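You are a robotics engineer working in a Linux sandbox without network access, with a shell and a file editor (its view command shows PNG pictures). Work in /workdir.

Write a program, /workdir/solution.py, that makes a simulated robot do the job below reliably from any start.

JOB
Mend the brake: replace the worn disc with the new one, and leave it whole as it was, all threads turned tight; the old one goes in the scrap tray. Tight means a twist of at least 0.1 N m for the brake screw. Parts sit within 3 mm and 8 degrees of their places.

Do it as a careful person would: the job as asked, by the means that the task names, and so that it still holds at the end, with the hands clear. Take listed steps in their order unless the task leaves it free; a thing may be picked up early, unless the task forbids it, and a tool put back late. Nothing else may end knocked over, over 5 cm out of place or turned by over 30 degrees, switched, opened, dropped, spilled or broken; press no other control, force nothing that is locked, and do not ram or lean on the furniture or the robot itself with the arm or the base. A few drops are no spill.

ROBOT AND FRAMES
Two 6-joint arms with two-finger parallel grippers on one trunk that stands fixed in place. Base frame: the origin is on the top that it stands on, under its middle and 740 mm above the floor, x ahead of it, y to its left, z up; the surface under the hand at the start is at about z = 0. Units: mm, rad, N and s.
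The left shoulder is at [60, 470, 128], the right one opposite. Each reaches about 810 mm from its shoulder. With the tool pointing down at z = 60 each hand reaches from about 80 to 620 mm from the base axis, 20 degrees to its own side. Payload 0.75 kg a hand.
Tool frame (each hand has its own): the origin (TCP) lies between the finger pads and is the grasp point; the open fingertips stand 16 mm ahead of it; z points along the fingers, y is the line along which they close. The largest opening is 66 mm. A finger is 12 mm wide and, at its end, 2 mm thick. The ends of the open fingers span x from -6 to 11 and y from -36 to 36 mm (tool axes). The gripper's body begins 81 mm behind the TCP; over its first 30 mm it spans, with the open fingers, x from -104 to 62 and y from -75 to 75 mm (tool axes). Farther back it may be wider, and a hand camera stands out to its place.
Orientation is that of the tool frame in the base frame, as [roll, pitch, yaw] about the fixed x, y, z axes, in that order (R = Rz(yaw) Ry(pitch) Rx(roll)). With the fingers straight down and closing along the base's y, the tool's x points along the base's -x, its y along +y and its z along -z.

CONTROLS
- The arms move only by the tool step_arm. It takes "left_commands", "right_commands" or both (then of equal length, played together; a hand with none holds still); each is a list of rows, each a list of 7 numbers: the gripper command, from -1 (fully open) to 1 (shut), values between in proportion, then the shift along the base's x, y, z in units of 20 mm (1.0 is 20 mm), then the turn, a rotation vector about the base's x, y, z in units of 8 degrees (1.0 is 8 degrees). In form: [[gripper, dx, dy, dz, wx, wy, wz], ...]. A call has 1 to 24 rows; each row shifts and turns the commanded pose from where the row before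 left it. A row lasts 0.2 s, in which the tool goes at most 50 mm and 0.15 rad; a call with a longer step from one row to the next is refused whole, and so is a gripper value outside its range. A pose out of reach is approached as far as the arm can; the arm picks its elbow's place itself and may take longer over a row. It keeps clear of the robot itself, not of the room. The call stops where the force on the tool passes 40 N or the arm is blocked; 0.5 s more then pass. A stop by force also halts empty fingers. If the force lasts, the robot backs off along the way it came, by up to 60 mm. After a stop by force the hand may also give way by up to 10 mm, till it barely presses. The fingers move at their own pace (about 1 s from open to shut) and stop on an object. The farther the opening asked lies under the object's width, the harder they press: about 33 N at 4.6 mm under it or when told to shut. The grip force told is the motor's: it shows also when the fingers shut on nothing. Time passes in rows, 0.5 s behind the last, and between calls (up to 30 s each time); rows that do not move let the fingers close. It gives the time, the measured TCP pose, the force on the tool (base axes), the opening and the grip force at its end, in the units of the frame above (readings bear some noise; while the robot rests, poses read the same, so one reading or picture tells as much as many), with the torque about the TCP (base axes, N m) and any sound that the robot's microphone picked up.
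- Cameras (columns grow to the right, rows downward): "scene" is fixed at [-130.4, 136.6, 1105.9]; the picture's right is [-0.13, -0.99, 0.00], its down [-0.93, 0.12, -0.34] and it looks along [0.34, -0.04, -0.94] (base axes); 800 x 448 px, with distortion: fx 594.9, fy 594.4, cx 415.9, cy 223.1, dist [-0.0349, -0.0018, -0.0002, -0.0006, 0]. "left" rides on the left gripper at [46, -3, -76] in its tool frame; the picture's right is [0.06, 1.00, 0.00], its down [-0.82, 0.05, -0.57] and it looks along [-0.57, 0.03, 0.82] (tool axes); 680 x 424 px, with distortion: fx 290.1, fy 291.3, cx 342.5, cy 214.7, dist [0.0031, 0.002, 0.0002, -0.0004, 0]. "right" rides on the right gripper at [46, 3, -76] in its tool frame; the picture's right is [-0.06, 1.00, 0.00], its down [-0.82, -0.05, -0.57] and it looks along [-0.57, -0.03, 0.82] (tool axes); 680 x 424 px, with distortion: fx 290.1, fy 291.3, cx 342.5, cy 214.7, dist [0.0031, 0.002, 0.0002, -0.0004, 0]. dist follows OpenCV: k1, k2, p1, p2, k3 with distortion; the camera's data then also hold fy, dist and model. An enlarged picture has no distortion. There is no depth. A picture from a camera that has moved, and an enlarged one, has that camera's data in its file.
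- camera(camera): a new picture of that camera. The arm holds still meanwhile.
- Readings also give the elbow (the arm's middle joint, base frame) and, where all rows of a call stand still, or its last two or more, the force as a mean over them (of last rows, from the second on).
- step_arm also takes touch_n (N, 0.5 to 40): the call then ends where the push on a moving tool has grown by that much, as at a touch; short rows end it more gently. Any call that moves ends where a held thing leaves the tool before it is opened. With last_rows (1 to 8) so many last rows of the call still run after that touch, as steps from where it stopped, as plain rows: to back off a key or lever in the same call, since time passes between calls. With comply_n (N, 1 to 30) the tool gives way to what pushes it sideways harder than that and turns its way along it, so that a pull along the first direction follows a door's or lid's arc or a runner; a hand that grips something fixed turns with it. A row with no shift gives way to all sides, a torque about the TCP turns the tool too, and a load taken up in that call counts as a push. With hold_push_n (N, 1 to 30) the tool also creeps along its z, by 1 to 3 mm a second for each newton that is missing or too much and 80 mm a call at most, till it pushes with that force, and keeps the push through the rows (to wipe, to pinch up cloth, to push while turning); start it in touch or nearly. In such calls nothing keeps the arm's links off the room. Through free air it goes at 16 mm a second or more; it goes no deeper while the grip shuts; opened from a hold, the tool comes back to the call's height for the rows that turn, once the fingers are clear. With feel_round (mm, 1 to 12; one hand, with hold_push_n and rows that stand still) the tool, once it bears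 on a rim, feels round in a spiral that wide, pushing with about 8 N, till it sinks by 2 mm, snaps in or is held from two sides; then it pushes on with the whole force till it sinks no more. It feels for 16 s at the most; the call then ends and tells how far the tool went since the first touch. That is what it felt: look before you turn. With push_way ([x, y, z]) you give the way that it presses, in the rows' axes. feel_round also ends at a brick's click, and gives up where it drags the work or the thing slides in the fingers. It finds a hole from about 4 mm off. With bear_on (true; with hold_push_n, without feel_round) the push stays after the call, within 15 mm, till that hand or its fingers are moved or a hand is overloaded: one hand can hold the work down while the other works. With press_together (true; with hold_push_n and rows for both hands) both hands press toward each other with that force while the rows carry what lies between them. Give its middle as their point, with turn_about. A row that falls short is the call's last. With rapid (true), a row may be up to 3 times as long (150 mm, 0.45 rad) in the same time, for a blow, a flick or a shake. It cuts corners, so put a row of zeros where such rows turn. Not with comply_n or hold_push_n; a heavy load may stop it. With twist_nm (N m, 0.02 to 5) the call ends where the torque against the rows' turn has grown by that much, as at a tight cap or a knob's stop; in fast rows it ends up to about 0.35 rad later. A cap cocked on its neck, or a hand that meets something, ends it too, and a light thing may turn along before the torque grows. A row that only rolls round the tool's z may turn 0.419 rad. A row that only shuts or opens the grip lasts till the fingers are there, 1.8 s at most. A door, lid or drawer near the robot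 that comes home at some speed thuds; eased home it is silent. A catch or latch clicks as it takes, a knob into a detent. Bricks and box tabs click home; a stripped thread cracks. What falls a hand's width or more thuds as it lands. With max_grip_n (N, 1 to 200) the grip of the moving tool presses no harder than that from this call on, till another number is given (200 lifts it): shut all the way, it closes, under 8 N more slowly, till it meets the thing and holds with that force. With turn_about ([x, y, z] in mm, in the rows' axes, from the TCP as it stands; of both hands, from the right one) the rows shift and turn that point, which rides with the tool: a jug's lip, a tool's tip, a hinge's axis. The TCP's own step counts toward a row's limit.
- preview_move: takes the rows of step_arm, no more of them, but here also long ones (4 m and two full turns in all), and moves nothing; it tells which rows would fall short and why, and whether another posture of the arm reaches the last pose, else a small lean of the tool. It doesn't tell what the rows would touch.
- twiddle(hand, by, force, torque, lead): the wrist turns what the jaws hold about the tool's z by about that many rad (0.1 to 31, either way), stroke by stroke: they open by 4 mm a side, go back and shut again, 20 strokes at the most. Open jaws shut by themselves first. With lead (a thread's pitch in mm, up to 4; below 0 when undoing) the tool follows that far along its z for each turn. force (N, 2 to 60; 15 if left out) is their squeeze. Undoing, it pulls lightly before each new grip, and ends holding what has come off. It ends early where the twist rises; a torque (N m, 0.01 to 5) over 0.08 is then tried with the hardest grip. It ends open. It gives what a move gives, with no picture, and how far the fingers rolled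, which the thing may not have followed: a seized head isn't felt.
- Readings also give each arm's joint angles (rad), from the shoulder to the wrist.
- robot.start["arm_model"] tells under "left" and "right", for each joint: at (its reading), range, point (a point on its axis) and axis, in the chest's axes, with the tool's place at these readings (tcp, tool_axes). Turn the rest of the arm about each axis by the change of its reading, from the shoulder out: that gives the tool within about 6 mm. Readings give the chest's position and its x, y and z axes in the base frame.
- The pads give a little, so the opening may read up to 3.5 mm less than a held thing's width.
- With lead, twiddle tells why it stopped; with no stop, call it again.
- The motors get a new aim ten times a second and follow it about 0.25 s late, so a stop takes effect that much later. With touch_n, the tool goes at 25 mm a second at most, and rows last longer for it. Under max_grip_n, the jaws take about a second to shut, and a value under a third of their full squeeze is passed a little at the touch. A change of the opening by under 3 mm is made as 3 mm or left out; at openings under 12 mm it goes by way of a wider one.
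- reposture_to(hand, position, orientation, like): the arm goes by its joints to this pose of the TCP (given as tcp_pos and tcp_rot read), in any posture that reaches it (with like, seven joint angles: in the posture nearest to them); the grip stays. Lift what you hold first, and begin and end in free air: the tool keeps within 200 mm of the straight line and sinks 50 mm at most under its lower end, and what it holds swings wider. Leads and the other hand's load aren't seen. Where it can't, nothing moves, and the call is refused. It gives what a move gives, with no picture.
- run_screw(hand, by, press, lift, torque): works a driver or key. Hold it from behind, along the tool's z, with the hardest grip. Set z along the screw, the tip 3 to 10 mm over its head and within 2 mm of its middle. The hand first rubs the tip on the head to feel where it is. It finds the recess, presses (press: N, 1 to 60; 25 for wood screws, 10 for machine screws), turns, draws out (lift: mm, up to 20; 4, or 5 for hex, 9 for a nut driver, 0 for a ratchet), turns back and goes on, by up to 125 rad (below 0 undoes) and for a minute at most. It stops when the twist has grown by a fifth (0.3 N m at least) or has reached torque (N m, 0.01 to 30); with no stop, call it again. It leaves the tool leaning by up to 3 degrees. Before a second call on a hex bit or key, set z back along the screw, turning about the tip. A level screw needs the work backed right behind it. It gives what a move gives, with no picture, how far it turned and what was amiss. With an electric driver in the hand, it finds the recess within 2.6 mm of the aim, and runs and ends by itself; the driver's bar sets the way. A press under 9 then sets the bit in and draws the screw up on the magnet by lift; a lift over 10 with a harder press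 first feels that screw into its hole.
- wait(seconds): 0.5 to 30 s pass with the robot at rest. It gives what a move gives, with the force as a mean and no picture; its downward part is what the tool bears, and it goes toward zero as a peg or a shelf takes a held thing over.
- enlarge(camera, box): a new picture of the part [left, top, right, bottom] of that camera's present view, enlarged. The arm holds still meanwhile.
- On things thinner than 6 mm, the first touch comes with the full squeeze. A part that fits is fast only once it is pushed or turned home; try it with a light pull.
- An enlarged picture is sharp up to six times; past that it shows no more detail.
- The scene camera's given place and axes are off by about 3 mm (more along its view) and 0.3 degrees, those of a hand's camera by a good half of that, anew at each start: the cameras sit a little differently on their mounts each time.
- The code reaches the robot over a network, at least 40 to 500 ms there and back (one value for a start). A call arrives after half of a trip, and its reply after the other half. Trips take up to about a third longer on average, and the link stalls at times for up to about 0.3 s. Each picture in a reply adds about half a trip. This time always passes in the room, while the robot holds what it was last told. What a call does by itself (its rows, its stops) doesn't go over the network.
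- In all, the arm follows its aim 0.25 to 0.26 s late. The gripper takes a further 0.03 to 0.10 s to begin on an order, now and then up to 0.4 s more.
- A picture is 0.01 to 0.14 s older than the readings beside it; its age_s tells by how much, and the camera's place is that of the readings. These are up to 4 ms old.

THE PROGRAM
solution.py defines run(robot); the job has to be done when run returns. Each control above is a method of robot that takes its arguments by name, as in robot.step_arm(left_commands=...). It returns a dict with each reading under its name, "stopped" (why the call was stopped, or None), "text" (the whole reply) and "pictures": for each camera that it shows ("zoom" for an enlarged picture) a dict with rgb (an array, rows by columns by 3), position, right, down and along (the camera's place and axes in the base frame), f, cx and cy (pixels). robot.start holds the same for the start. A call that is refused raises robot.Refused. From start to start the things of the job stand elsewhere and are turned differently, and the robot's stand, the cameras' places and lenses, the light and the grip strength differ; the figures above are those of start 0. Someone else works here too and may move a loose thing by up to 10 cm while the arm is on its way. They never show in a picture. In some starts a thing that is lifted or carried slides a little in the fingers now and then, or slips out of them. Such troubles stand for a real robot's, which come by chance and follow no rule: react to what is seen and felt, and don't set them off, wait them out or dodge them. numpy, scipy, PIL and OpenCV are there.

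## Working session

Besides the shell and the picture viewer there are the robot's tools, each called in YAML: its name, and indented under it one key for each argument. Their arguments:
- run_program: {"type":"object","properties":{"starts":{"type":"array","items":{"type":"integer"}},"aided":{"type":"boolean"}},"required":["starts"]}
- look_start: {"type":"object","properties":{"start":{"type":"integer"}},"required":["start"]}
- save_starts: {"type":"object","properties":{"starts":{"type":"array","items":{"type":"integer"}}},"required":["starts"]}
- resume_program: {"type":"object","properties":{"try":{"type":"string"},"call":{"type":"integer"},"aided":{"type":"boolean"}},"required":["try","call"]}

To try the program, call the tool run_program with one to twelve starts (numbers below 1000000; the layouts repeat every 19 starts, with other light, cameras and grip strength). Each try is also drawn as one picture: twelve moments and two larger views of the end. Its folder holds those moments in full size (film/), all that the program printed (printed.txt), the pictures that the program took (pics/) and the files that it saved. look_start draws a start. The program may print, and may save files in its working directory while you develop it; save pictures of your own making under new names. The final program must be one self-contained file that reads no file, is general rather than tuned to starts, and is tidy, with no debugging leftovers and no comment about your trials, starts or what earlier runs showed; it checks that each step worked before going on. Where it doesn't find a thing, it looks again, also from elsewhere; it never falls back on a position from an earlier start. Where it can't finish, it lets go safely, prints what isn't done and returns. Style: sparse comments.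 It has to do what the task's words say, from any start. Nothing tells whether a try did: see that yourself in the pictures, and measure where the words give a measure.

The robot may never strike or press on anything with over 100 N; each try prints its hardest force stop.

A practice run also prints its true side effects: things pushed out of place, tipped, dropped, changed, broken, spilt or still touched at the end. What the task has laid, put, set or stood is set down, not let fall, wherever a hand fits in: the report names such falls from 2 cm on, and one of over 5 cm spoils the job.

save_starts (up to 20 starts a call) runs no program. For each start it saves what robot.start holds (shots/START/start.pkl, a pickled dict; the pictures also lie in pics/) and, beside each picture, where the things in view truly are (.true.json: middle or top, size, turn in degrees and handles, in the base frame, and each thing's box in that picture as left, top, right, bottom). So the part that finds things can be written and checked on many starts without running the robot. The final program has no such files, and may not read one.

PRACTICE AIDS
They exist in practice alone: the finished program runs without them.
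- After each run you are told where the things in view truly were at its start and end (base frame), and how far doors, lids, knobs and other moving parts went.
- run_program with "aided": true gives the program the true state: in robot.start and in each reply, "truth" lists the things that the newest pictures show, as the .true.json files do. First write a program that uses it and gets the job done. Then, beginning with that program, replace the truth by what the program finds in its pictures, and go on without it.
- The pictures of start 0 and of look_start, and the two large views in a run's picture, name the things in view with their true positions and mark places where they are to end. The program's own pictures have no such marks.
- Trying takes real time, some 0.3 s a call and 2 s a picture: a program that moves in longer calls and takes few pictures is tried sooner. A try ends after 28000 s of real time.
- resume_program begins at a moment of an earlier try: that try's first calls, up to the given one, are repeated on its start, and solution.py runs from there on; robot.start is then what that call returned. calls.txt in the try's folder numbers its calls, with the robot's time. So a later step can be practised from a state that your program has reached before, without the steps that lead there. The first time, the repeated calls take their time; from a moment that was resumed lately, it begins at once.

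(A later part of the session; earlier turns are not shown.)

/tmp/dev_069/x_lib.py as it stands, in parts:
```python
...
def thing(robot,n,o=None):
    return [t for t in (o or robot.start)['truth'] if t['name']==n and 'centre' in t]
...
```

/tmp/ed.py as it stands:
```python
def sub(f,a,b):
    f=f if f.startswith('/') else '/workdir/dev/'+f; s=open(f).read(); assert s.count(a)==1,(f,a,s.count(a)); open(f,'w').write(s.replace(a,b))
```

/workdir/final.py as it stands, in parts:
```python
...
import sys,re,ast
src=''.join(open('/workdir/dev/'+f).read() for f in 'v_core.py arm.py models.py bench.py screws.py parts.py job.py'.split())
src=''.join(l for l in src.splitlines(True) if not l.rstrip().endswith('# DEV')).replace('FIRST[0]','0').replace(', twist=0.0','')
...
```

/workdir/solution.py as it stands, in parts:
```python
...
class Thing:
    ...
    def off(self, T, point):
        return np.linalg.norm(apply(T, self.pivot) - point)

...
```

run_program:
  starts: [95,96,97,98,99,119,101,102,104,105,107,112]
  aided: true

```text
start 95: the program crashed; ended at 3 s after 3 calls; force stops 0; side effects: none; picture: runs/071_start95/film.png
truly, at the start (base frame, mm): joint motor middle [146.0, -77.0, 52.0], turned -109.0 degrees; new disc middle [15.0, 154.0, 13.0], turned -54.0 degrees; pressure plate middle [146.0, -77.0, 88.0], turned -109.0 degrees; green magnet housing middle [146.0, -77.0, 102.0], turned -109.0 degrees; scrap tray top [114.0, -255.0, 4.0], turned -97.0 degrees; cross screwdriver middle [205.0, 261.0, 24.0], turned -78.0 degrees; red hose plug middle [147.0, 692.0, 16.0], turned 0.0 degrees; repair board middle [127.0, 245.0, 9.0], turned -78.0 degrees; scrap tray middle [114.0, -255.0, 15.0], turned -97.0 degrees; green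 hose plug middle [106.0, 692.0, 16.0], turned 0.0 degrees; blue hose plug middle [65.0, 692.0, 16.0], turned 0.0 degrees
truly, at the end (base frame, mm): joint motor middle [146.0, -77.0, 52.0], turned -109.0 degrees; new disc middle [15.0, 154.0, 13.0], turned -54.0 degrees; pressure plate middle [146.0, -77.0, 88.0], turned -109.0 degrees; green magnet housing middle [146.0, -77.0, 102.0], turned -109.0 degrees; scrap tray top [114.0, -255.0, 4.0], turned -97.0 degrees; cross screwdriver middle [205.0, 261.0, 24.0], turned -78.0 degrees; scrap tray middle [114.0, -255.0, 15.0], turned -97.0 degrees; repair board middle [127.0, 245.0, 9.0], turned -78.0 degrees; red hose plug middle [147.0, 692.0, 16.0], turned 0.0 degrees; green hose plug middle [106.0, 692.0, 16.0], turned 0.0 degrees; blue hose plug middle [65.0, 692.0, 16.0], turned 0.0 degrees
Traceback (most recent call last):
  File "solution.py", line 2132, in run
    left = job.work()
  File "solution.py", line 2087, in work
    step()
    ~~~~^^
  File "solution.py", line 1195, in survey
    if all(self.find_motor() for _ in range(4)):
       ~~~^^^^^^^^^^^^^^^^^^^^^^^^^^^^^^^^^^^^^
  File "solution.py", line 1195, in <genexpr>
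    if all(self.find_motor() for _ in range(4)):
           ~~~~~~~~~~~~~~~^^
  File "solution.py", line 1176, in find_motor
    if self.find(self.motor) is not self.scene:
       ~~~~~~~~~^^^^^^^^^^^^
  File "solution.py", line 1131, in find
    things = [thing for thing in things if not self.spot(thing, camera, view)]
                                               ~~~~~~~~~^^^^^^^^^^^^^^^^^^^^^
  File "solution.py", line 1088, in spot
    guesses.sort(key=lambda T: 0 if thing.guesses == thing.outlines else thing.off(T, last))
    ~~~~~~~~~~~~^^^^^^^^^^^^^^^^^^^^^^^^^^^^^^^^^^^^^^^^^^^^^^^^^^^^^^^^^^^^^^^^^^^^^^^^^^^^
  File "solution.py", line 1088, in <lambda>
    guesses.sort(key=lambda T: 0 if thing.guesses == thing.outlines else thing.off(T, last))
                                                     ^^^^^^^^^^^^^^
AttributeError: 'Thing' object has no attribute 'outlines'

start 96: the program crashed; ended at 4 s after 3 calls; force stops 0; side effects: none; picture: runs/071_start96/film.png
truly, at the start (base frame, mm): joint motor middle [253.0, -59.0, 52.0], turned -100.0 degrees; new disc middle [9.0, 98.0, 10.0], turned -153.0 degrees; pressure plate middle [253.0, -59.0, 88.0], turned -100.0 degrees; green magnet housing middle [253.0, -59.0, 102.0], turned -100.0 degrees; brake screw middle [259.0, -26.0, 96.0], turned -100.0 degrees; brake screw middle [248.0, -93.0, 96.0], turned -100.0 degrees; scrap tray top [133.0, -247.0, 4.0], turned -110.0 degrees; brake leaflet middle [470.0, 19.0, 133.0], turned -83.0 degrees; cross screwdriver middle [205.0, 253.0, 24.0], turned -78.0 degrees; scrap tray middle [133.0, -247.0, 15.0], turned -110.0 degrees; repair board middle [127.0, 236.0, 9.0], turned -78.0 degrees
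truly, at the end (base frame, mm): joint motor middle [253.0, -59.0, 52.0], turned -100.0 degrees; new disc middle [9.0, 98.0, 10.0], turned -153.0 degrees; pressure plate middle [253.0, -59.0, 88.0], turned -100.0 degrees; green magnet housing middle [253.0, -59.0, 102.0], turned -100.0 degrees; brake screw middle [259.0, -26.0, 96.0], turned -100.0 degrees; brake screw middle [248.0, -93.0, 96.0], turned -100.0 degrees; scrap tray top [133.0, -247.0, 4.0], turned -110.0 degrees; cross screwdriver middle [205.0, 253.0, 24.0], turned -78.0 degrees; scrap tray middle [133.0, -247.0, 15.0], turned -110.0 degrees; repair board middle [127.0, 236.0, 9.0], turned -78.0 degrees; red hose plug middle [147.0, 692.0, 16.0], turned 0.0 degrees; green hose plug middle [106.0, 692.0, 16.0], turned 0.0 degrees; blue hose plug middle [65.0, 692.0, 16.0], turned 0.0 degrees
Traceback (most recent call last):
  File "solution.py", line 2132, in run
    left = job.work()
  File "solution.py", line 2087, in work
    step()
    ~~~~^^
  File "solution.py", line 1195, in survey
    if all(self.find_motor() for _ in range(4)):
       ~~~^^^^^^^^^^^^^^^^^^^^^^^^^^^^^^^^^^^^^
  File "solution.py", line 1195, in <genexpr>
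    if all(self.find_motor() for _ in range(4)):
           ~~~~~~~~~~~~~~~^^
  File "solution.py", line 1176, in find_motor
    if self.find(self.motor) is not self.scene:
       ~~~~~~~~~^^^^^^^^^^^^
  File "solution.py", line 1131, in find
    things = [thing for thing in things if not self.spot(thing, camera, view)]
                                               ~~~~~~~~~^^^^^^^^^^^^^^^^^^^^^
  File "solution.py", line 1088, in spot
    guesses.sort(key=lambda T: 0 if thing.guesses == thing.outlines else thing.off(T, last))
    ~~~~~~~~~~~~^^^^^^^^^^^^^^^^^^^^^^^^^^^^^^^^^^^^^^^^^^^^^^^^^^^^^^^^^^^^^^^^^^^^^^^^^^^^
  File "solution.py", line 1088, in <lambda>
    guesses.sort(key=lambda T: 0 if thing.guesses == thing.outlines else thing.off(T, last))
                                                     ^^^^^^^^^^^^^^
AttributeError: 'Thing' object has no attribute 'outlines'

start 97: the program crashed; ended at 3 s after 3 calls; force stops 0; side effects: none; picture: runs/071_start97/film.png
truly, at the start (base frame, mm): joint motor middle [189.0, -61.0, 52.0], turned -55.0 degrees; new disc middle [77.0, 192.0, 13.0], turned -90.0 degrees; pressure plate middle [189.0, -61.0, 88.0], turned -55.0 degrees; green magnet housing middle [189.0, -61.0, 102.0], turned -55.0 degrees; scrap tray top [138.0, -269.0, 4.0], turned -99.0 degrees; cross screwdriver middle [230.0, 270.0, 24.0], turned -74.0 degrees; repair board middle [153.0, 248.0, 9.0], turned -74.0 degrees; red hose plug middle [147.0, 692.0, 16.0], turned 0.0 degrees; scrap tray middle [138.0, -269.0, 15.0], turned -99.0 degrees; blue hose plug middle [65.0, 692.0, 16.0], turned 0.0 degrees
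truly, at the end (base frame, mm): joint motor middle [189.0, -61.0, 52.0], turned -55.0 degrees; new disc middle [77.0, 192.0, 13.0], turned -90.0 degrees; pressure plate middle [189.0, -61.0, 88.0], turned -55.0 degrees; green magnet housing middle [189.0, -61.0, 102.0], turned -55.0 degrees; scrap tray top [138.0, -269.0, 4.0], turned -99.0 degrees; cross screwdriver middle [230.0, 270.0, 24.0], turned -74.0 degrees; scrap tray middle [138.0, -269.0, 15.0], turned -99.0 degrees; repair board middle [153.0, 248.0, 9.0], turned -74.0 degrees; red hose plug middle [147.0, 692.0, 16.0], turned 0.0 degrees; green hose plug middle [106.0, 692.0, 16.0], turned 0.0 degrees; blue hose plug middle [65.0, 692.0, 16.0], turned 0.0 degrees
Traceback (most recent call last):
  File "solution.py", line 2132, in run
    left = job.work()
  File "solution.py", line 2087, in work
    step()
    ~~~~^^
  File "solution.py", line 1195, in survey
    if all(self.find_motor() for _ in range(4)):
       ~~~^^^^^^^^^^^^^^^^^^^^^^^^^^^^^^^^^^^^^
  File "solution.py", line 1195, in <genexpr>
    if all(self.find_motor() for _ in range(4)):
           ~~~~~~~~~~~~~~~^^
  File "solution.py", line 1176, in find_motor
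    if self.find(self.motor) is not self.scene:
       ~~~~~~~~~^^^^^^^^^^^^
  File "solution.py", line 1131, in find
    things = [thing for thing in things if not self.spot(thing, camera, view)]
                                               ~~~~~~~~~^^^^^^^^^^^^^^^^^^^^^
  File "solution.py", line 1088, in spot
    guesses.sort(key=lambda T: 0 if thing.guesses == thing.outlines else thing.off(T, last))
    ~~~~~~~~~~~~^^^^^^^^^^^^^^^^^^^^^^^^^^^^^^^^^^^^^^^^^^^^^^^^^^^^^^^^^^^^^^^^^^^^^^^^^^^^
  File "solution.py", line 1088, in <lambda>
    guesses.sort(key=lambda T: 0 if thing.guesses == thing.outlines else thing.off(T, last))
                                                     ^^^^^^^^^^^^^^
AttributeError: 'Thing' object has no attribute 'outlines'

start 98: the program crashed; ended at 3 s after 3 calls; force stops 0; side effects: none; picture: runs/071_start98/film.png
truly, at the start (base frame, mm): joint motor middle [163.0, 96.0, 52.0], turned 98.0 degrees; new disc middle [177.0, -72.0, 12.0], turned -47.0 degrees; pressure plate middle [163.0, 96.0, 88.0], turned 98.0 degrees; green magnet housing middle [163.0, 96.0, 102.0], turned 98.0 degrees; scrap tray top [113.0, 279.0, 4.0], turned 111.0 degrees; green hose plug middle [144.0, -642.0, 16.0], turned 180.0 degrees; red hose plug middle [103.0, -642.0, 16.0], turned 180.0 degrees; scrap tray middle [113.0, 279.0, 15.0], turned 111.0 degrees
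truly, at the end (base frame, mm): joint motor middle [163.0, 96.0, 52.0], turned 98.0 degrees; new disc middle [177.0, -72.0, 12.0], turned -47.0 degrees; pressure plate middle [163.0, 96.0, 88.0], turned 98.0 degrees; green magnet housing middle [163.0, 96.0, 102.0], turned 98.0 degrees; scrap tray top [113.0, 279.0, 4.0], turned 111.0 degrees; yellow hose plug middle [226.0, -642.0, 16.0], turned 180.0 degrees; green hose plug middle [144.0, -642.0, 16.0], turned 180.0 degrees; scrap tray middle [113.0, 279.0, 15.0], turned 111.0 degrees; red hose plug middle [103.0, -642.0, 16.0], turned 180.0 degrees; repair board middle [75.0, -214.0, 9.0], turned 105.0 degrees
Traceback (most recent call last):
  File "solution.py", line 2132, in run
    left = job.work()
  File "solution.py", line 2087, in work
    step()
    ~~~~^^
  File "solution.py", line 1195, in survey
    if all(self.find_motor() for _ in range(4)):
       ~~~^^^^^^^^^^^^^^^^^^^^^^^^^^^^^^^^^^^^^
  File "solution.py", line 1195, in <genexpr>
    if all(self.find_motor() for _ in range(4)):
           ~~~~~~~~~~~~~~~^^
  File "solution.py", line 1176, in find_motor
    if self.find(self.motor) is not self.scene:
       ~~~~~~~~~^^^^^^^^^^^^
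  File "solution.py", line 1131, in find
    things = [thing for thing in things if not self.spot(thing, camera, view)]
                                               ~~~~~~~~~^^^^^^^^^^^^^^^^^^^^^
  File "solution.py", line 1088, in spot
    guesses.sort(key=lambda T: 0 if thing.guesses == thing.outlines else thing.off(T, last))
    ~~~~~~~~~~~~^^^^^^^^^^^^^^^^^^^^^^^^^^^^^^^^^^^^^^^^^^^^^^^^^^^^^^^^^^^^^^^^^^^^^^^^^^^^
  File "solution.py", line 1088, in <lambda>
    guesses.sort(key=lambda T: 0 if thing.guesses == thing.outlines else thing.off(T, last))
                                                     ^^^^^^^^^^^^^^
AttributeError: 'Thing' object has no attribute 'outlines'

start 99: the program crashed; ended at 4 s after 3 calls; force stops 0; side effects: none; picture: runs/071_start99/film.png
truly, at the start (base frame, mm): joint motor middle [125.0, 18.0, 52.0], turned -95.0 degrees; new disc middle [-32.0, 234.0, 13.0], turned 162.0 degrees; pressure plate middle [125.0, 18.0, 88.0], turned -95.0 degrees; green magnet housing middle [125.0, 18.0, 102.0], turned -95.0 degrees; brake screw middle [122.0, -16.0, 96.0], turned -95.0 degrees; worn disc middle [125.0, 18.0, 80.0], turned -95.0 degrees; scrap tray top [12.0, -242.0, 4.0], turned -110.0 degrees; brake leaflet middle [379.0, 23.0, 133.0], turned -94.0 degrees; cross screwdriver middle [103.0, 225.0, 24.0], turned -102.0 degrees; scrap tray middle [12.0, -242.0, 15.0], turned -110.0 degrees; repair board middle [25.0, 242.0, 9.0], turned -102.0 degrees
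truly, at the end (base frame, mm): joint motor middle [125.0, 18.0, 52.0], turned -95.0 degrees; new disc middle [-32.0, 234.0, 13.0], turned 162.0 degrees; pressure plate middle [125.0, 18.0, 88.0], turned -95.0 degrees; green magnet housing middle [125.0, 18.0, 102.0], turned -95.0 degrees; brake screw middle [122.0, -16.0, 96.0], turned -95.0 degrees; worn disc middle [125.0, 18.0, 80.0], turned -95.0 degrees; scrap tray top [12.0, -242.0, 4.0], turned -110.0 degrees; cross screwdriver middle [103.0, 225.0, 24.0], turned -102.0 degrees
Traceback (most recent call last):
  File "solution.py", line 2132, in run
    left = job.work()
  File "solution.py", line 2087, in work
    step()
    ~~~~^^
  File "solution.py", line 1195, in survey
    if all(self.find_motor() for _ in range(4)):
       ~~~^^^^^^^^^^^^^^^^^^^^^^^^^^^^^^^^^^^^^
  File "solution.py", line 1195, in <genexpr>
    if all(self.find_motor() for _ in range(4)):
           ~~~~~~~~~~~~~~~^^
  File "solution.py", line 1176, in find_motor
    if self.find(self.motor) is not self.scene:
       ~~~~~~~~~^^^^^^^^^^^^
  File "solution.py", line 1131, in find
    things = [thing for thing in things if not self.spot(thing, camera, view)]
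                                               ~~~~~~~~~^^^^^^^^^^^^^^^^^^^^^
  File "solution.py", line 1088, in spot
    guesses.sort(key=lambda T: 0 if thing.guesses == thing.outlines else thing.off(T, last))
    ~~~~~~~~~~~~^^^^^^^^^^^^^^^^^^^^^^^^^^^^^^^^^^^^^^^^^^^^^^^^^^^^^^^^^^^^^^^^^^^^^^^^^^^^
  File "solution.py", line 1088, in <lambda>
    guesses.sort(key=lambda T: 0 if thing.guesses == thing.outlines else thing.off(T, last))
                                                     ^^^^^^^^^^^^^^
AttributeError: 'Thing' object has no attribute 'outlines'

start 119: the program crashed; ended at 4 s after 3 calls; force stops 0; side effects: none; picture: runs/071_start119/film.png
truly, at the start (base frame, mm): joint motor middle [165.0, -39.0, 52.0], turned -108.0 degrees; new disc middle [17.0, 151.0, 13.0], turned -48.0 degrees; pressure plate middle [165.0, -39.0, 88.0], turned -108.0 degrees; green magnet housing middle [165.0, -39.0, 102.0], turned -108.0 degrees; scrap tray top [48.0, -288.0, 4.0], turned -90.0 degrees; brake leaflet middle [383.0, -84.0, 133.0], turned -83.0 degrees; scrap tray middle [48.0, -288.0, 15.0], turned -90.0 degrees; cross screwdriver middle [152.0, 212.0, 24.0], turned -82.0 degrees; hose chart middle [416.0, 870.0, 133.0], turned -90.0 degrees
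truly, at the end (base frame, mm): joint motor middle [165.0, -39.0, 52.0], turned -108.0 degrees; new disc middle [17.0, 151.0, 13.0], turned -48.0 degrees; pressure plate middle [165.0, -39.0, 88.0], turned -108.0 degrees; green magnet housing middle [165.0, -39.0, 102.0], turned -108.0 degrees; scrap tray top [48.0, -288.0, 4.0], turned -90.0 degrees; cross screwdriver middle [152.0, 212.0, 24.0], turned -82.0 degrees; red hose plug middle [97.0, 642.0, 16.0], turned 0.0 degrees; scrap tray middle [48.0, -288.0, 15.0], turned -90.0 degrees; brake leaflet middle [383.0, -84.0, 133.0], turned -83.0 degrees
Traceback (most recent call last):
  File "solution.py", line 2132, in run
    left = job.work()
  File "solution.py", line 2087, in work
    step()
    ~~~~^^
  File "solution.py", line 1195, in survey
    if all(self.find_motor() for _ in range(4)):
       ~~~^^^^^^^^^^^^^^^^^^^^^^^^^^^^^^^^^^^^^
  File "solution.py", line 1195, in <genexpr>
    if all(self.find_motor() for _ in range(4)):
           ~~~~~~~~~~~~~~~^^
  File "solution.py", line 1176, in find_motor
    if self.find(self.motor) is not self.scene:
       ~~~~~~~~~^^^^^^^^^^^^
  File "solution.py", line 1131, in find
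    things = [thing for thing in things if not self.spot(thing, camera, view)]
                                               ~~~~~~~~~^^^^^^^^^^^^^^^^^^^^^
  File "solution.py", line 1088, in spot
    guesses.sort(key=lambda T: 0 if thing.guesses == thing.outlines else thing.off(T, last))
    ~~~~~~~~~~~~^^^^^^^^^^^^^^^^^^^^^^^^^^^^^^^^^^^^^^^^^^^^^^^^^^^^^^^^^^^^^^^^^^^^^^^^^^^^
  File "solution.py", line 1088, in <lambda>
    guesses.sort(key=lambda T: 0 if thing.guesses == thing.outlines else thing.off(T, last))
                                                     ^^^^^^^^^^^^^^
AttributeError: 'Thing' object has no attribute 'outlines'

start 101: the program crashed; ended at 5 s after 3 calls; force stops 0; side effects: none; picture: runs/071_start101/film.png
truly, at the start (base frame, mm): joint motor middle [230.0, 48.0, 52.0], turned 139.0 degrees; new disc middle [227.0, -175.0, 13.0], turned -97.0 degrees; pressure plate middle [230.0, 48.0, 88.0], turned 139.0 degrees; green magnet housing middle [230.0, 48.0, 102.0], turned 139.0 degrees; brake screw middle [256.0, 26.0, 96.0], turned 139.0 degrees; brake screw middle [204.0, 70.0, 96.0], turned 139.0 degrees; scrap tray top [172.0, 226.0, 4.0], turned 83.0 degrees; scrap tray middle [172.0, 226.0, 15.0], turned 83.0 degrees; repair board middle [163.0, -236.0, 9.0], turned 69.0 degrees; cross screwdriver middle [88.0, -208.0, 24.0], turned 69.0 degrees
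truly, at the end (base frame, mm): joint motor middle [230.0, 48.0, 52.0], turned 139.0 degrees; new disc middle [227.0, -175.0, 13.0], turned -97.0 degrees; pressure plate middle [230.0, 48.0, 88.0], turned 139.0 degrees; green magnet housing middle [230.0, 48.0, 102.0], turned 139.0 degrees; brake screw middle [256.0, 26.0, 96.0], turned 139.0 degrees; brake screw middle [204.0, 70.0, 96.0], turned 139.0 degrees; scrap tray top [172.0, 226.0, 4.0], turned 83.0 degrees; yellow hose plug middle [276.0, -692.0, 16.0], turned 180.0 degrees; blue hose plug middle [235.0, -692.0, 16.0], turned 180.0 degrees; scrap tray middle [172.0, 226.0, 15.0], turned 83.0 degrees; repair board middle [163.0, -236.0, 9.0], turned 69.0 degrees; cross screwdriver middle [88.0, -208.0, 24.0], turned 69.0 degrees
Traceback (most recent call last):
  File "solution.py", line 2132, in run
    left = job.work()
  File "solution.py", line 2087, in work
    step()
    ~~~~^^
  File "solution.py", line 1195, in survey
    if all(self.find_motor() for _ in range(4)):
       ~~~^^^^^^^^^^^^^^^^^^^^^^^^^^^^^^^^^^^^^
  File "solution.py", line 1195, in <genexpr>
    if all(self.find_motor() for _ in range(4)):
           ~~~~~~~~~~~~~~~^^
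  File "solution.py", line 1176, in find_motor
    if self.find(self.motor) is not self.scene:
       ~~~~~~~~~^^^^^^^^^^^^
  File "solution.py", line 1131, in find
    things = [thing for thing in things if not self.spot(thing, camera, view)]
                                               ~~~~~~~~~^^^^^^^^^^^^^^^^^^^^^
  File "solution.py", line 1088, in spot
    guesses.sort(key=lambda T: 0 if thing.guesses == thing.outlines else thing.off(T, last))
    ~~~~~~~~~~~~^^^^^^^^^^^^^^^^^^^^^^^^^^^^^^^^^^^^^^^^^^^^^^^^^^^^^^^^^^^^^^^^^^^^^^^^^^^^
  File "solution.py", line 1088, in <lambda>
    guesses.sort(key=lambda T: 0 if thing.guesses == thing.outlines else thing.off(T, last))
                                                     ^^^^^^^^^^^^^^
AttributeError: 'Thing' object has no attribute 'outlines'

start 102: the program crashed; ended at 4 s after 3 calls; force stops 0; side effects: none; picture: runs/071_start102/film.png
truly, at the start (base frame, mm): joint motor middle [144.0, 2.0, 52.0], turned -140.0 degrees; new disc middle [39.0, 188.0, 13.0], turned 161.0 degrees; pressure plate middle [144.0, 2.0, 88.0], turned -140.0 degrees; green magnet housing middle [144.0, 2.0, 102.0], turned -140.0 degrees; brake screw middle [170.0, 24.0, 96.0], turned -140.0 degrees; brake screw middle [118.0, -19.0, 96.0], turned -140.0 degrees; worn disc middle [144.0, 2.0, 80.0], turned -140.0 degrees; brake leaflet middle [398.0, -69.0, 133.0], turned -94.0 degrees; cross screwdriver middle [181.0, 246.0, 24.0], turned -81.0 degrees; repair board middle [102.0, 233.0, 9.0], turned -81.0 degrees; scrap tray middle [61.0, -293.0, 15.0], turned -82.0 degrees
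truly, at the end (base frame, mm): joint motor middle [144.0, 2.0, 52.0], turned -140.0 degrees; new disc middle [39.0, 188.0, 13.0], turned 161.0 degrees; pressure plate middle [144.0, 2.0, 88.0], turned -140.0 degrees; green magnet housing middle [144.0, 2.0, 102.0], turned -140.0 degrees; brake screw middle [170.0, 24.0, 96.0], turned -140.0 degrees; brake screw middle [118.0, -19.0, 96.0], turned -140.0 degrees; worn disc middle [144.0, 2.0, 80.0], turned -140.0 degrees; cross screwdriver middle [181.0, 246.0, 24.0], turned -81.0 degrees; scrap tray middle [61.0, -293.0, 15.0], turned -82.0 degrees; repair board middle [102.0, 233.0, 9.0], turned -81.0 degrees
Traceback (most recent call last):
  File "solution.py", line 2132, in run
    left = job.work()
  File "solution.py", line 2087, in work
    step()
    ~~~~^^
  File "solution.py", line 1195, in survey
    if all(self.find_motor() for _ in range(4)):
       ~~~^^^^^^^^^^^^^^^^^^^^^^^^^^^^^^^^^^^^^
  File "solution.py", line 1195, in <genexpr>
    if all(self.find_motor() for _ in range(4)):
           ~~~~~~~~~~~~~~~^^
  File "solution.py", line 1176, in find_motor
    if self.find(self.motor) is not self.scene:
       ~~~~~~~~~^^^^^^^^^^^^
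  File "solution.py", line 1131, in find
    things = [thing for thing in things if not self.spot(thing, camera, view)]
                                               ~~~~~~~~~^^^^^^^^^^^^^^^^^^^^^
  File "solution.py", line 1088, in spot
    guesses.sort(key=lambda T: 0 if thing.guesses == thing.outlines else thing.off(T, last))
    ~~~~~~~~~~~~^^^^^^^^^^^^^^^^^^^^^^^^^^^^^^^^^^^^^^^^^^^^^^^^^^^^^^^^^^^^^^^^^^^^^^^^^^^^
  File "solution.py", line 1088, in <lambda>
    guesses.sort(key=lambda T: 0 if thing.guesses == thing.outlines else thing.off(T, last))
                                                     ^^^^^^^^^^^^^^
AttributeError: 'Thing' object has no attribute 'outlines'

start 104: the program crashed; ended at 4 s after 3 calls; force stops 0; side effects: none; picture: runs/071_start104/film.png
truly, at the start (base frame, mm): joint motor middle [171.0, -14.0, 52.0], turned -129.0 degrees; new disc middle [82.0, 196.0, 13.0], turned 149.0 degrees; pressure plate middle [171.0, -14.0, 88.0], turned -129.0 degrees; green magnet housing middle [171.0, -14.0, 102.0], turned -129.0 degrees; brake screw middle [192.0, 13.0, 96.0], turned -129.0 degrees; scrap tray top [132.0, -247.0, 4.0], turned -94.0 degrees; brake leaflet middle [446.0, -2.0, 133.0], turned -82.0 degrees; cross screwdriver middle [224.0, 246.0, 24.0], turned -85.0 degrees; scrap tray middle [132.0, -247.0, 15.0], turned -94.0 degrees; repair board middle [145.0, 239.0, 9.0], turned -85.0 degrees
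truly, at the end (base frame, mm): joint motor middle [171.0, -14.0, 52.0], turned -129.0 degrees; new disc middle [82.0, 196.0, 13.0], turned 149.0 degrees; pressure plate middle [171.0, -14.0, 88.0], turned -129.0 degrees; green magnet housing middle [171.0, -14.0, 102.0], turned -129.0 degrees; brake screw middle [192.0, 13.0, 96.0], turned -129.0 degrees; scrap tray top [132.0, -247.0, 4.0], turned -94.0 degrees; cross screwdriver middle [224.0, 246.0, 24.0], turned -85.0 degrees; scrap tray middle [132.0, -247.0, 15.0], turned -94.0 degrees; repair board middle [145.0, 239.0, 9.0], turned -85.0 degrees; red hose plug middle [147.0, 692.0, 16.0], turned 0.0 degrees; green hose plug middle [106.0, 692.0, 16.0], turned 0.0 degrees; blue hose plug middle [65.0, 692.0, 16.0], turned 0.0 degrees
Traceback (most recent call last):
  File "solution.py", line 2132, in run
    left = job.work()
  File "solution.py", line 2087, in work
    step()
    ~~~~^^
  File "solution.py", line 1195, in survey
    if all(self.find_motor() for _ in range(4)):
       ~~~^^^^^^^^^^^^^^^^^^^^^^^^^^^^^^^^^^^^^
  File "solution.py", line 1195, in <genexpr>
    if all(self.find_motor() for _ in range(4)):
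           ~~~~~~~~~~~~~~~^^
  File "solution.py", line 1176, in find_motor
    if self.find(self.motor) is not self.scene:
       ~~~~~~~~~^^^^^^^^^^^^
  File "solution.py", line 1131, in find
    things = [thing for thing in things if not self.spot(thing, camera, view)]
                                               ~~~~~~~~~^^^^^^^^^^^^^^^^^^^^^
  File "solution.py", line 1088, in spot
    guesses.sort(key=lambda T: 0 if thing.guesses == thing.outlines else thing.off(T, last))
    ~~~~~~~~~~~~^^^^^^^^^^^^^^^^^^^^^^^^^^^^^^^^^^^^^^^^^^^^^^^^^^^^^^^^^^^^^^^^^^^^^^^^^^^^
  File "solution.py", line 1088, in <lambda>
    guesses.sort(key=lambda T: 0 if thing.guesses == thing.outlines else thing.off(T, last))
                                                     ^^^^^^^^^^^^^^
AttributeError: 'Thing' object has no attribute 'outlines'

start 105: the program crashed; ended at 3 s after 3 calls; force stops 0; side effects: none; picture: runs/071_start105/film.png
truly, at the start (base frame, mm): joint motor middle [130.0, 51.0, 52.0], turned 68.0 degrees; new disc middle [60.0, -206.0, 13.0], turned 176.0 degrees; pressure plate middle [130.0, 51.0, 88.0], turned 68.0 degrees; green magnet housing middle [130.0, 51.0, 102.0], turned 68.0 degrees; brake screw middle [117.0, 19.0, 96.0], turned 68.0 degrees; brake screw middle [143.0, 82.0, 96.0], turned 68.0 degrees; scrap tray top [88.0, 235.0, 4.0], turned 85.0 degrees
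truly, at the end (base frame, mm): joint motor middle [130.0, 51.0, 52.0], turned 68.0 degrees; new disc middle [60.0, -206.0, 13.0], turned 176.0 degrees; pressure plate middle [130.0, 51.0, 88.0], turned 68.0 degrees; green magnet housing middle [130.0, 51.0, 102.0], turned 68.0 degrees; brake screw middle [117.0, 19.0, 96.0], turned 68.0 degrees; brake screw middle [143.0, 82.0, 96.0], turned 68.0 degrees; scrap tray top [88.0, 235.0, 4.0], turned 85.0 degrees; yellow hose plug middle [176.0, -692.0, 16.0], turned 180.0 degrees; scrap tray middle [88.0, 235.0, 15.0], turned 85.0 degrees
Traceback (most recent call last):
  File "solution.py", line 2132, in run
    left = job.work()
  File "solution.py", line 2087, in work
    step()
    ~~~~^^
  File "solution.py", line 1195, in survey
    if all(self.find_motor() for _ in range(4)):
       ~~~^^^^^^^^^^^^^^^^^^^^^^^^^^^^^^^^^^^^^
  File "solution.py", line 1195, in <genexpr>
    if all(self.find_motor() for _ in range(4)):
           ~~~~~~~~~~~~~~~^^
  File "solution.py", line 1176, in find_motor
    if self.find(self.motor) is not self.scene:
       ~~~~~~~~~^^^^^^^^^^^^
  File "solution.py", line 1131, in find
    things = [thing for thing in things if not self.spot(thing, camera, view)]
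                                               ~~~~~~~~~^^^^^^^^^^^^^^^^^^^^^
  File "solution.py", line 1088, in spot
    guesses.sort(key=lambda T: 0 if thing.guesses == thing.outlines else thing.off(T, last))
    ~~~~~~~~~~~~^^^^^^^^^^^^^^^^^^^^^^^^^^^^^^^^^^^^^^^^^^^^^^^^^^^^^^^^^^^^^^^^^^^^^^^^^^^^
  File "solution.py", line 1088, in <lambda>
    guesses.sort(key=lambda T: 0 if thing.guesses == thing.outlines else thing.off(T, last))
                                                     ^^^^^^^^^^^^^^
AttributeError: 'Thing' object has no attribute 'outlines'

start 107: the program crashed; ended at 3 s after 3 calls; force stops 0; side effects: none; picture: runs/071_start107/film.png
truly, at the start (base frame, mm): joint motor middle [189.0, 84.0, 52.0], turned 120.0 degrees; new disc middle [290.0, -132.0, 13.0], turned -2.0 degrees; pressure plate middle [189.0, 84.0, 88.0], turned 120.0 degrees; green magnet housing middle [189.0, 84.0, 102.0], turned 120.0 degrees; brake screw middle [206.0, 55.0, 96.0], turned 120.0 degrees; brake screw middle [172.0, 113.0, 96.0], turned 120.0 degrees; worn disc middle [189.0, 84.0, 80.0], turned 120.0 degrees; scrap tray top [178.0, 250.0, 4.0], turned 93.0 degrees; yellow hose plug middle [276.0, -692.0, 16.0], turned 180.0 degrees; blue hose plug middle [235.0, -692.0, 16.0], turned 180.0 degrees; green hose plug middle [194.0, -692.0, 16.0], turned 180.0 degrees; scrap tray middle [178.0, 250.0, 15.0], turned 93.0 degrees; red hose plug middle [153.0, -692.0, 16.0], turned 180.0 degrees; repair board middle [170.0, -233.0, 9.0], turned 93.0 degrees; cross screwdriver middle [90.0, -238.0, 24.0], turned 93.0 degrees
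truly, at the end (base frame, mm): joint motor middle [189.0, 84.0, 52.0], turned 120.0 degrees; new disc middle [290.0, -132.0, 13.0], turned -2.0 degrees; pressure plate middle [189.0, 84.0, 88.0], turned 120.0 degrees; green magnet housing middle [189.0, 84.0, 102.0], turned 120.0 degrees; brake screw middle [206.0, 55.0, 96.0], turned 120.0 degrees; brake screw middle [172.0, 113.0, 96.0], turned 120.0 degrees; worn disc middle [189.0, 84.0, 80.0], turned 120.0 degrees; scrap tray top [178.0, 250.0, 4.0], turned 93.0 degrees; scrap tray middle [178.0, 250.0, 15.0], turned 93.0 degrees; yellow hose plug middle [276.0, -692.0, 16.0], turned 180.0 degrees; blue hose plug middle [235.0, -692.0, 16.0], turned 180.0 degrees; repair board middle [170.0, -233.0, 9.0], turned 93.0 degrees; green hose plug middle [194.0, -692.0, 16.0], turned 180.0 degrees; cross screwdriver middle [90.0, -238.0, 24.0], turned 93.0 degrees; red hose plug middle [153.0, -692.0, 16.0], turned 180.0 degrees
Traceback (most recent call last):
  File "solution.py", line 2132, in run
    left = job.work()
  File "solution.py", line 2087, in work
    step()
    ~~~~^^
  File "solution.py", line 1195, in survey
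    if all(self.find_motor() for _ in range(4)):
       ~~~^^^^^^^^^^^^^^^^^^^^^^^^^^^^^^^^^^^^^
  File "solution.py", line 1195, in <genexpr>
    if all(self.find_motor() for _ in range(4)):
           ~~~~~~~~~~~~~~~^^
  File "solution.py", line 1176, in find_motor
    if self.find(self.motor) is not self.scene:
       ~~~~~~~~~^^^^^^^^^^^^
  File "solution.py", line 1131, in find
    things = [thing for thing in things if not self.spot(thing, camera, view)]
                                               ~~~~~~~~~^^^^^^^^^^^^^^^^^^^^^
  File "solution.py", line 1088, in spot
    guesses.sort(key=lambda T: 0 if thing.guesses == thing.outlines else thing.off(T, last))
    ~~~~~~~~~~~~^^^^^^^^^^^^^^^^^^^^^^^^^^^^^^^^^^^^^^^^^^^^^^^^^^^^^^^^^^^^^^^^^^^^^^^^^^^^
  File "solution.py", line 1088, in <lambda>
    guesses.sort(key=lambda T: 0 if thing.guesses == thing.outlines else thing.off(T, last))
                                                     ^^^^^^^^^^^^^^
AttributeError: 'Thing' object has no attribute 'outlines'

start 112: the program crashed; ended at 3 s after 3 calls; force stops 0; side effects: none; picture: runs/071_start112/film.png
truly, at the start (base frame, mm): joint motor middle [179.0, -75.0, 52.0], turned -58.0 degrees; new disc middle [12.0, 89.0, 9.0], turned -27.0 degrees; pressure plate middle [179.0, -75.0, 88.0], turned -58.0 degrees; green magnet housing middle [179.0, -75.0, 102.0], turned -58.0 degrees; scrap tray top [122.0, -278.0, 4.0], turned -94.0 degrees; scrap tray middle [122.0, -278.0, 15.0], turned -94.0 degrees; cross screwdriver middle [223.0, 231.0, 24.0], turned -88.0 degrees; brake leaflet middle [429.0, -27.0, 133.0], turned -95.0 degrees
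truly, at the end (base frame, mm): joint motor middle [179.0, -75.0, 52.0], turned -58.0 degrees; new disc middle [12.0, 89.0, 9.0], turned -27.0 degrees; pressure plate middle [179.0, -75.0, 88.0], turned -58.0 degrees; green magnet housing middle [179.0, -75.0, 102.0], turned -58.0 degrees; scrap tray top [122.0, -278.0, 4.0], turned -94.0 degrees; cross screwdriver middle [223.0, 231.0, 24.0], turned -88.0 degrees; scrap tray middle [122.0, -278.0, 15.0], turned -94.0 degrees; repair board middle [143.0, 228.0, 9.0], turned -88.0 degrees
Traceback (most recent call last):
  File "solution.py", line 2132, in run
    left = job.work()
  File "solution.py", line 2087, in work
    step()
    ~~~~^^
  File "solution.py", line 1195, in survey
    if all(self.find_motor() for _ in range(4)):
       ~~~^^^^^^^^^^^^^^^^^^^^^^^^^^^^^^^^^^^^^
  File "solution.py", line 1195, in <genexpr>
    if all(self.find_motor() for _ in range(4)):
           ~~~~~~~~~~~~~~~^^
  File "solution.py", line 1176, in find_motor
    if self.find(self.motor) is not self.scene:
       ~~~~~~~~~^^^^^^^^^^^^
  File "solution.py", line 1131, in find
    things = [thing for thing in things if not self.spot(thing, camera, view)]
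                                               ~~~~~~~~~^^^^^^^^^^^^^^^^^^^^^
  File "solution.py", line 1088, in spot
    guesses.sort(key=lambda T: 0 if thing.guesses == thing.outlines else thing.off(T, last))
    ~~~~~~~~~~~~^^^^^^^^^^^^^^^^^^^^^^^^^^^^^^^^^^^^^^^^^^^^^^^^^^^^^^^^^^^^^^^^^^^^^^^^^^^^
  File "solution.py", line 1088, in <lambda>
    guesses.sort(key=lambda T: 0 if thing.guesses == thing.outlines else thing.off(T, last))
                                                     ^^^^^^^^^^^^^^
AttributeError: 'Thing' object has no attribute 'outlines'
```

```bash
cd /workdir; python - <<'E'
import sys; sys.path.insert(0,'/tmp')
from ed import sub
sub('bench.py','''        guesses.sort(key=lambda T: 0 if thing.guesses == thing.outlines else thing.off(T, last))
''','''        if thing not in (self.worn, self.plate):
            guesses.sort(key=lambda T: thing.off(T, last))
''')
E
./mk.sh "" bench.py screws.py parts.py job.py; diff /tmp/sol_068.py solution.py; grep -n "class Camera" -A42 dev/v_core.py; python -m pyflakes --version; python -m pylint --version
```

```text
374,375c374,375
< def best_fit(fits):
<     return max(fits, key=lambda fit: fit[1] * fit[2] ** 0.4)
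---
> def best_fit(fits, likely=lambda T: 1):
>     return max(fits, key=lambda fit: likely(fit[0]) * fit[1] * fit[2] ** 0.4)
915,918c915,918
<     def settled(self, T, eye):
<         """T shifted along the line of sight to a height at which the thing can lie."""
<         at = apply(T, self.pivot)
<         return pose((at - eye) * (np.clip(at[2], *self.heights) - at[2]) / (at[2] - eye[2])) @ T
---
>     def settled(self, T, way=UP):
>         """T shifted along a way to a height at which the thing can lie."""
>         z = apply(T, self.pivot)[2]
>         return pose(way * (np.clip(z, *self.heights) - z) / way[2]) @ T
925c925
<         if reach > 15 and share < 0.88 and isinstance(self, Part):
---
>         if reach > 15 and share < 0.88 and isinstance(self, Part) and self.T is not None:
1066a1067
>         self.missed = []  # where hands have stood in vain for a part
1073c1074
<         return patches(view, "green", 103, 900, 7000)
---
>         return patches(view, "green", 103, 900, 14000)
1076c1077,1079
<         """Known things that may be taken for a part that is sought by its outline."""
---
>         """Known things that may be taken for a part: the shiny tray for its colour, the others for its outline."""
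>         if thing is self.new and thing.T is None and not self.tray.lost:
>             return [(self.tray.T, TRAY)]
1085c1088,1089
<         guesses.sort(key=lambda T: 0 if clutter else thing.off(T, last))
---
>         if thing not in (self.worn, self.plate):
>             guesses.sort(key=lambda T: thing.off(T, last))
1094c1098
<             T = thing.fit(close, here, 16, turns=thing.turns, least=0.75 if clutter else None)
---
>             T = thing.fit(close, here, 16, turns=thing.turns, least=0.75 if thing in (self.new, self.worn, self.plate) else None)
1098c1102,1103
<                 thing.T, thing.lost = thing.settled(T, close.T[:3, 3]), False
---
>                 doubtful = close.T[:3, 3] - place if camera is self.scene else UP
>                 thing.T, thing.lost = thing.settled(T, doubtful), False
1121a1127
>         """Gives the camera that found the last of the things."""
1128c1134
<                 return
---
>                 return camera
1171c1177,1178
<         self.find(self.motor)
---
>         if self.find(self.motor) is not self.scene:
>             self.find(self.motor, near=self.motor.middle)
1191c1198
<         self.find(self.driver, self.new, self.tray)
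---
>         self.find(self.tray, self.driver, self.new)
1231a1239,1243
> def hinged(T, by):
>     """A hand turned about the line between its fingertips."""
>     return T @ pose(FINGERTIPS, rot((0, by, 0))) @ pose(-FINGERTIPS)
> 
> 
1241c1253,1256
<         views, pivot, fits = views or [arm.picture()], self.driver.pivot, []
---
>         def strayed(T):
>             return np.linalg.norm(apply(inv(D) @ T, np.outer((40, 200), UP))[:, :2], axis=1).max()
> 
>         views, pivot, fits, leeway = views or [arm.picture()], self.driver.pivot, [], 10 + 1.5 * reach
1247c1262
<             T, share, count = best_fit(fits)
---
>             T, share, count = best_fit(fits, lambda T: 1 - min(1, strayed(T) / leeway) ** 2 / 4)
1381,1382c1396,1399
<         """Gives the arm that holds the driver ready for turning."""
<         self.busy = self.driver
---
>         """Gives the arm that holds the driver ready for turning. One that has swung far in a grip across it is picked up anew."""
>         self.busy, arm = self.driver, self.holder(self.driver)
>         if arm and not from_behind(arm) and self.check_hold(arm)[:3, 2] @ arm.true[:3, 2] < -0.4:
>             self.return_driver()
1395d1411
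<         T = D @ inv(facing(arm.hold, inv(crosswise(0, back, side))[:3, 0]))
1398,1400c1414,1419
<         self.go(arm, raised(T, 25))
<         arm.settle(raised(T, 12), 1.5, 3, 1.5, 6)
<         arm.follow([raised(T, z) for z in (8, 4, 0, -3)])
---
>         level = D @ inv(facing(arm.hold, inv(crosswise(0, back, side))[:3, 0]))
>         T = arm.first([hinged(level, by) for by in sorted(np.arange(-0.4, 0.45, 0.05), key=abs)], -0.01)
>         sag = ACROSS * np.linalg.norm(rotvec(inv(T) @ level))
>         self.go(arm, raised(T, 25 + sag))
>         arm.settle(raised(T, 12 + sag), 1.5, 3, 1.5, 6)
>         arm.follow([raised(T, z) for z in np.r_[np.arange(8 + sag, 0, -4), 0, -3]])
1440a1460,1466
> def head_rise(view, T, end):
>     """How far a screw's head stands over the flange of a housing at T, seen from aside."""
>     fits = (fit_pose([view], HEAD, T @ flat(end * PITCH, 0, z), (0.2, 0.2, 2, 0.3, 0.3, 0.1), [(T, COVER[:3])], (6, 3, 2), HEAD_TOP * UP)
>             for z in np.arange(0, 4.6, 0.75))
>     return (inv(T) @ best_fit(fits)[0])[2, 3]
> 
> 
1527,1530c1553,1555
<         T, share, count = best_fit(fit_pose([view], HEAD, M @ flat(screw.end * PITCH, 0, z), (0.2, 0.2, 2, 0.3, 0.3, 0.1), [(M, COVER[:3])],
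<                                             (6, 3, 2), (0, 0, HEAD_TOP)) for z in np.arange(0, 4.6, 0.75))
<         log("RISE %.2f" % T[2, 3], "%.2f" % share, count, "reckoned %.2f" % screw.rise, true_screw(head), arm.reply["clock"])  # DEV
<         screw.place(T[2, 3], T[2, 3] - 1.2, T[2, 3] + 1.7)
---
>         rise = head_rise(view, M, screw.end)
>         log("RISE %.2f" % rise, "reckoned %.2f" % screw.rise, true_screw(head), arm.reply["clock"])  # DEV
>         screw.place(rise, rise - 1.2, rise + 1.7)
1569a1595,1615
> def alike(A, B):
>     return np.linalg.norm(tip_of(A) - tip_of(B)) < 20 and np.linalg.norm(rotvec(inv(A) @ B)) < 0.4
> 
> 
> def plate_shows(view, T):
>     """Whether the plate's lower edge is seen under a housing at T. On the table it is lost in the mirrored ground."""
>     T = inv(view.T) @ T
>     X, uv, normal, _ = edge_points(view, T, [Solid("plate", [lozenge(83.5), lozenge(92)])], [(T, HOUSING)], 3)
>     band = np.abs(((view.project(apply(T, X + 8 * UP)) - uv) * normal).sum(1)) * (X[:, 2] < 84)
>     offset, clear = edge_peaks(view, uv, normal, 6)
>     shown = (clear * (np.abs(offset) < 0.12 * band[:, None] + 0.5)).max(1)[band > band.max() / 2]
>     log("plate shows %.2f" % shown.mean(), len(shown), "band %.0f" % band.max())  # DEV
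>     return shown.mean() > 0.36
> 
> 
> def screws_hang(view, T):
>     """With no plate under the housing, the ground pushes both its screws up."""
>     log("heads stand", [round(head_rise(view, T, end), 1) for end in (1, -1)], apply(T, (0, 0, 92)))  # DEV
>     return min(head_rise(view, T, end) for end in (1, -1)) < 1.8
> 
> 
1592a1639
>                  *(block(pose(arm.points[1]), top, r=r) for arm in self.arms for top, r in ((25, 100), (190, 68))),
1625c1672
<                 cost += self.strain(arm, start @ H, part, blocks)
---
>                 cost += self.strain(arm, start @ H, part, blocks) + sum(alike(start @ H, T) for T in self.missed)
1704a1752
>         self.missed.append(T)
1712a1761
>         self.missed.pop()
1794c1843
<         """The plate can slip out from under the housing unfelt. If its lower edge doesn't show, they are two from now on."""
---
>         """The plate can slip out from under the housing unfelt. If it has, they are two from now on."""
1797c1846
<         skirt, missing = [Solid("plate", [lozenge(83.5), lozenge(92)])], False
---
>         missing = False
1801,1807c1850
<                 T = inv(view.T) @ T
<                 X, uv, normal, _ = edge_points(view, T, skirt, [(T, HOUSING)], 3)
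<                 band = np.abs(((view.project(apply(T, X + 8 * UP)) - uv) * normal).sum(1)) * (X[:, 2] < 84)
<                 offset, clear = edge_peaks(view, uv, normal, 6)
<                 shown = (clear * (np.abs(offset) < 0.12 * band[:, None] + 0.5)).max(1)[band > band.max() / 2]
<                 log("plate shows %.2f" % shown.mean(), len(shown), "band %.0f" % band.max())  # DEV
<                 missing = shown.mean() < 0.36
---
>                 missing = not (plate_shows(view, T) if self.aloft(self.cover) else screws_hang(view, T))
1830c1873
<         self.tray.T = self.tray.settled(T, view.T[:3, 3])
---
>         self.tray.T = self.tray.settled(T)
1895c1938
<         G, last = self.seats(part)[0], self.where(part)
---
>         G, part.T = self.seats(part)[0], self.where(part)
1904c1947
<         self.find(part, near=apply(last, part.pivot))
---
>         self.find(part, near=part.middle)
2075,2076c2118,2121
<         T = leaning(np.array([230, 0.6 * arm.rest[1, 3], 0]), np.pi, np.radians(40 * (arm.hold[2, 3] > 60)), 0)
<         T = raised(T, 30 - apply(T @ arm.hold, arm.load.corners)[:, 2].min())
---
>         place = np.array([self.motor.middle[0] + 30, 0.55 * arm.rest[1, 3], 0])
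>         tilt = np.radians(45 * (arm.load is self.driver and from_behind(arm)))
>         poses = [leaning(place, toward, tilt, 0) for toward in np.radians(range(0, 360, 45))]
>         T = arm.first([raised(T, 30 - apply(T @ arm.hold, arm.load.corners)[:, 2].min()) for T in poses])
414:class Camera:
415-    def __init__(self, robot, side):
416-        self.robot, self.side = robot, side
417-        self.lens = View(robot.start["pictures"][side])
418-
419-    @property
420-    def eye(self):
421-        return self.lens.T
422-
423-    def picture(self, around=None, margin=1.15):
424-        """A new picture, enlarged on some points if they are given."""
425-        if around is None:
426-            view = View(self.robot.camera(camera=self.side)["pictures"][self.side])
427-        else:
428-            size = np.array([self.lens.w, self.lens.h])
429-            uv = np.clip(self.lens.project(apply(inv(self.eye), around)), 0, size)
430-            box = size * np.clip((np.ptp(uv, axis=0) / size).max() * margin, 1 / 6, 1.0)
431-            corner = np.clip((uv.max(0) + uv.min(0) - box) / 2, 0, size - box)
432-            reply = self.robot.enlarge(camera=self.side, box=[int(x) for x in np.r_[corner, corner + box]])
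433-            view = View(reply["pictures"]["zoom"])
434-        view.T = self.eye
435-        return view
python3.13: No module named pyflakes
python3.13: No module named pylint
```

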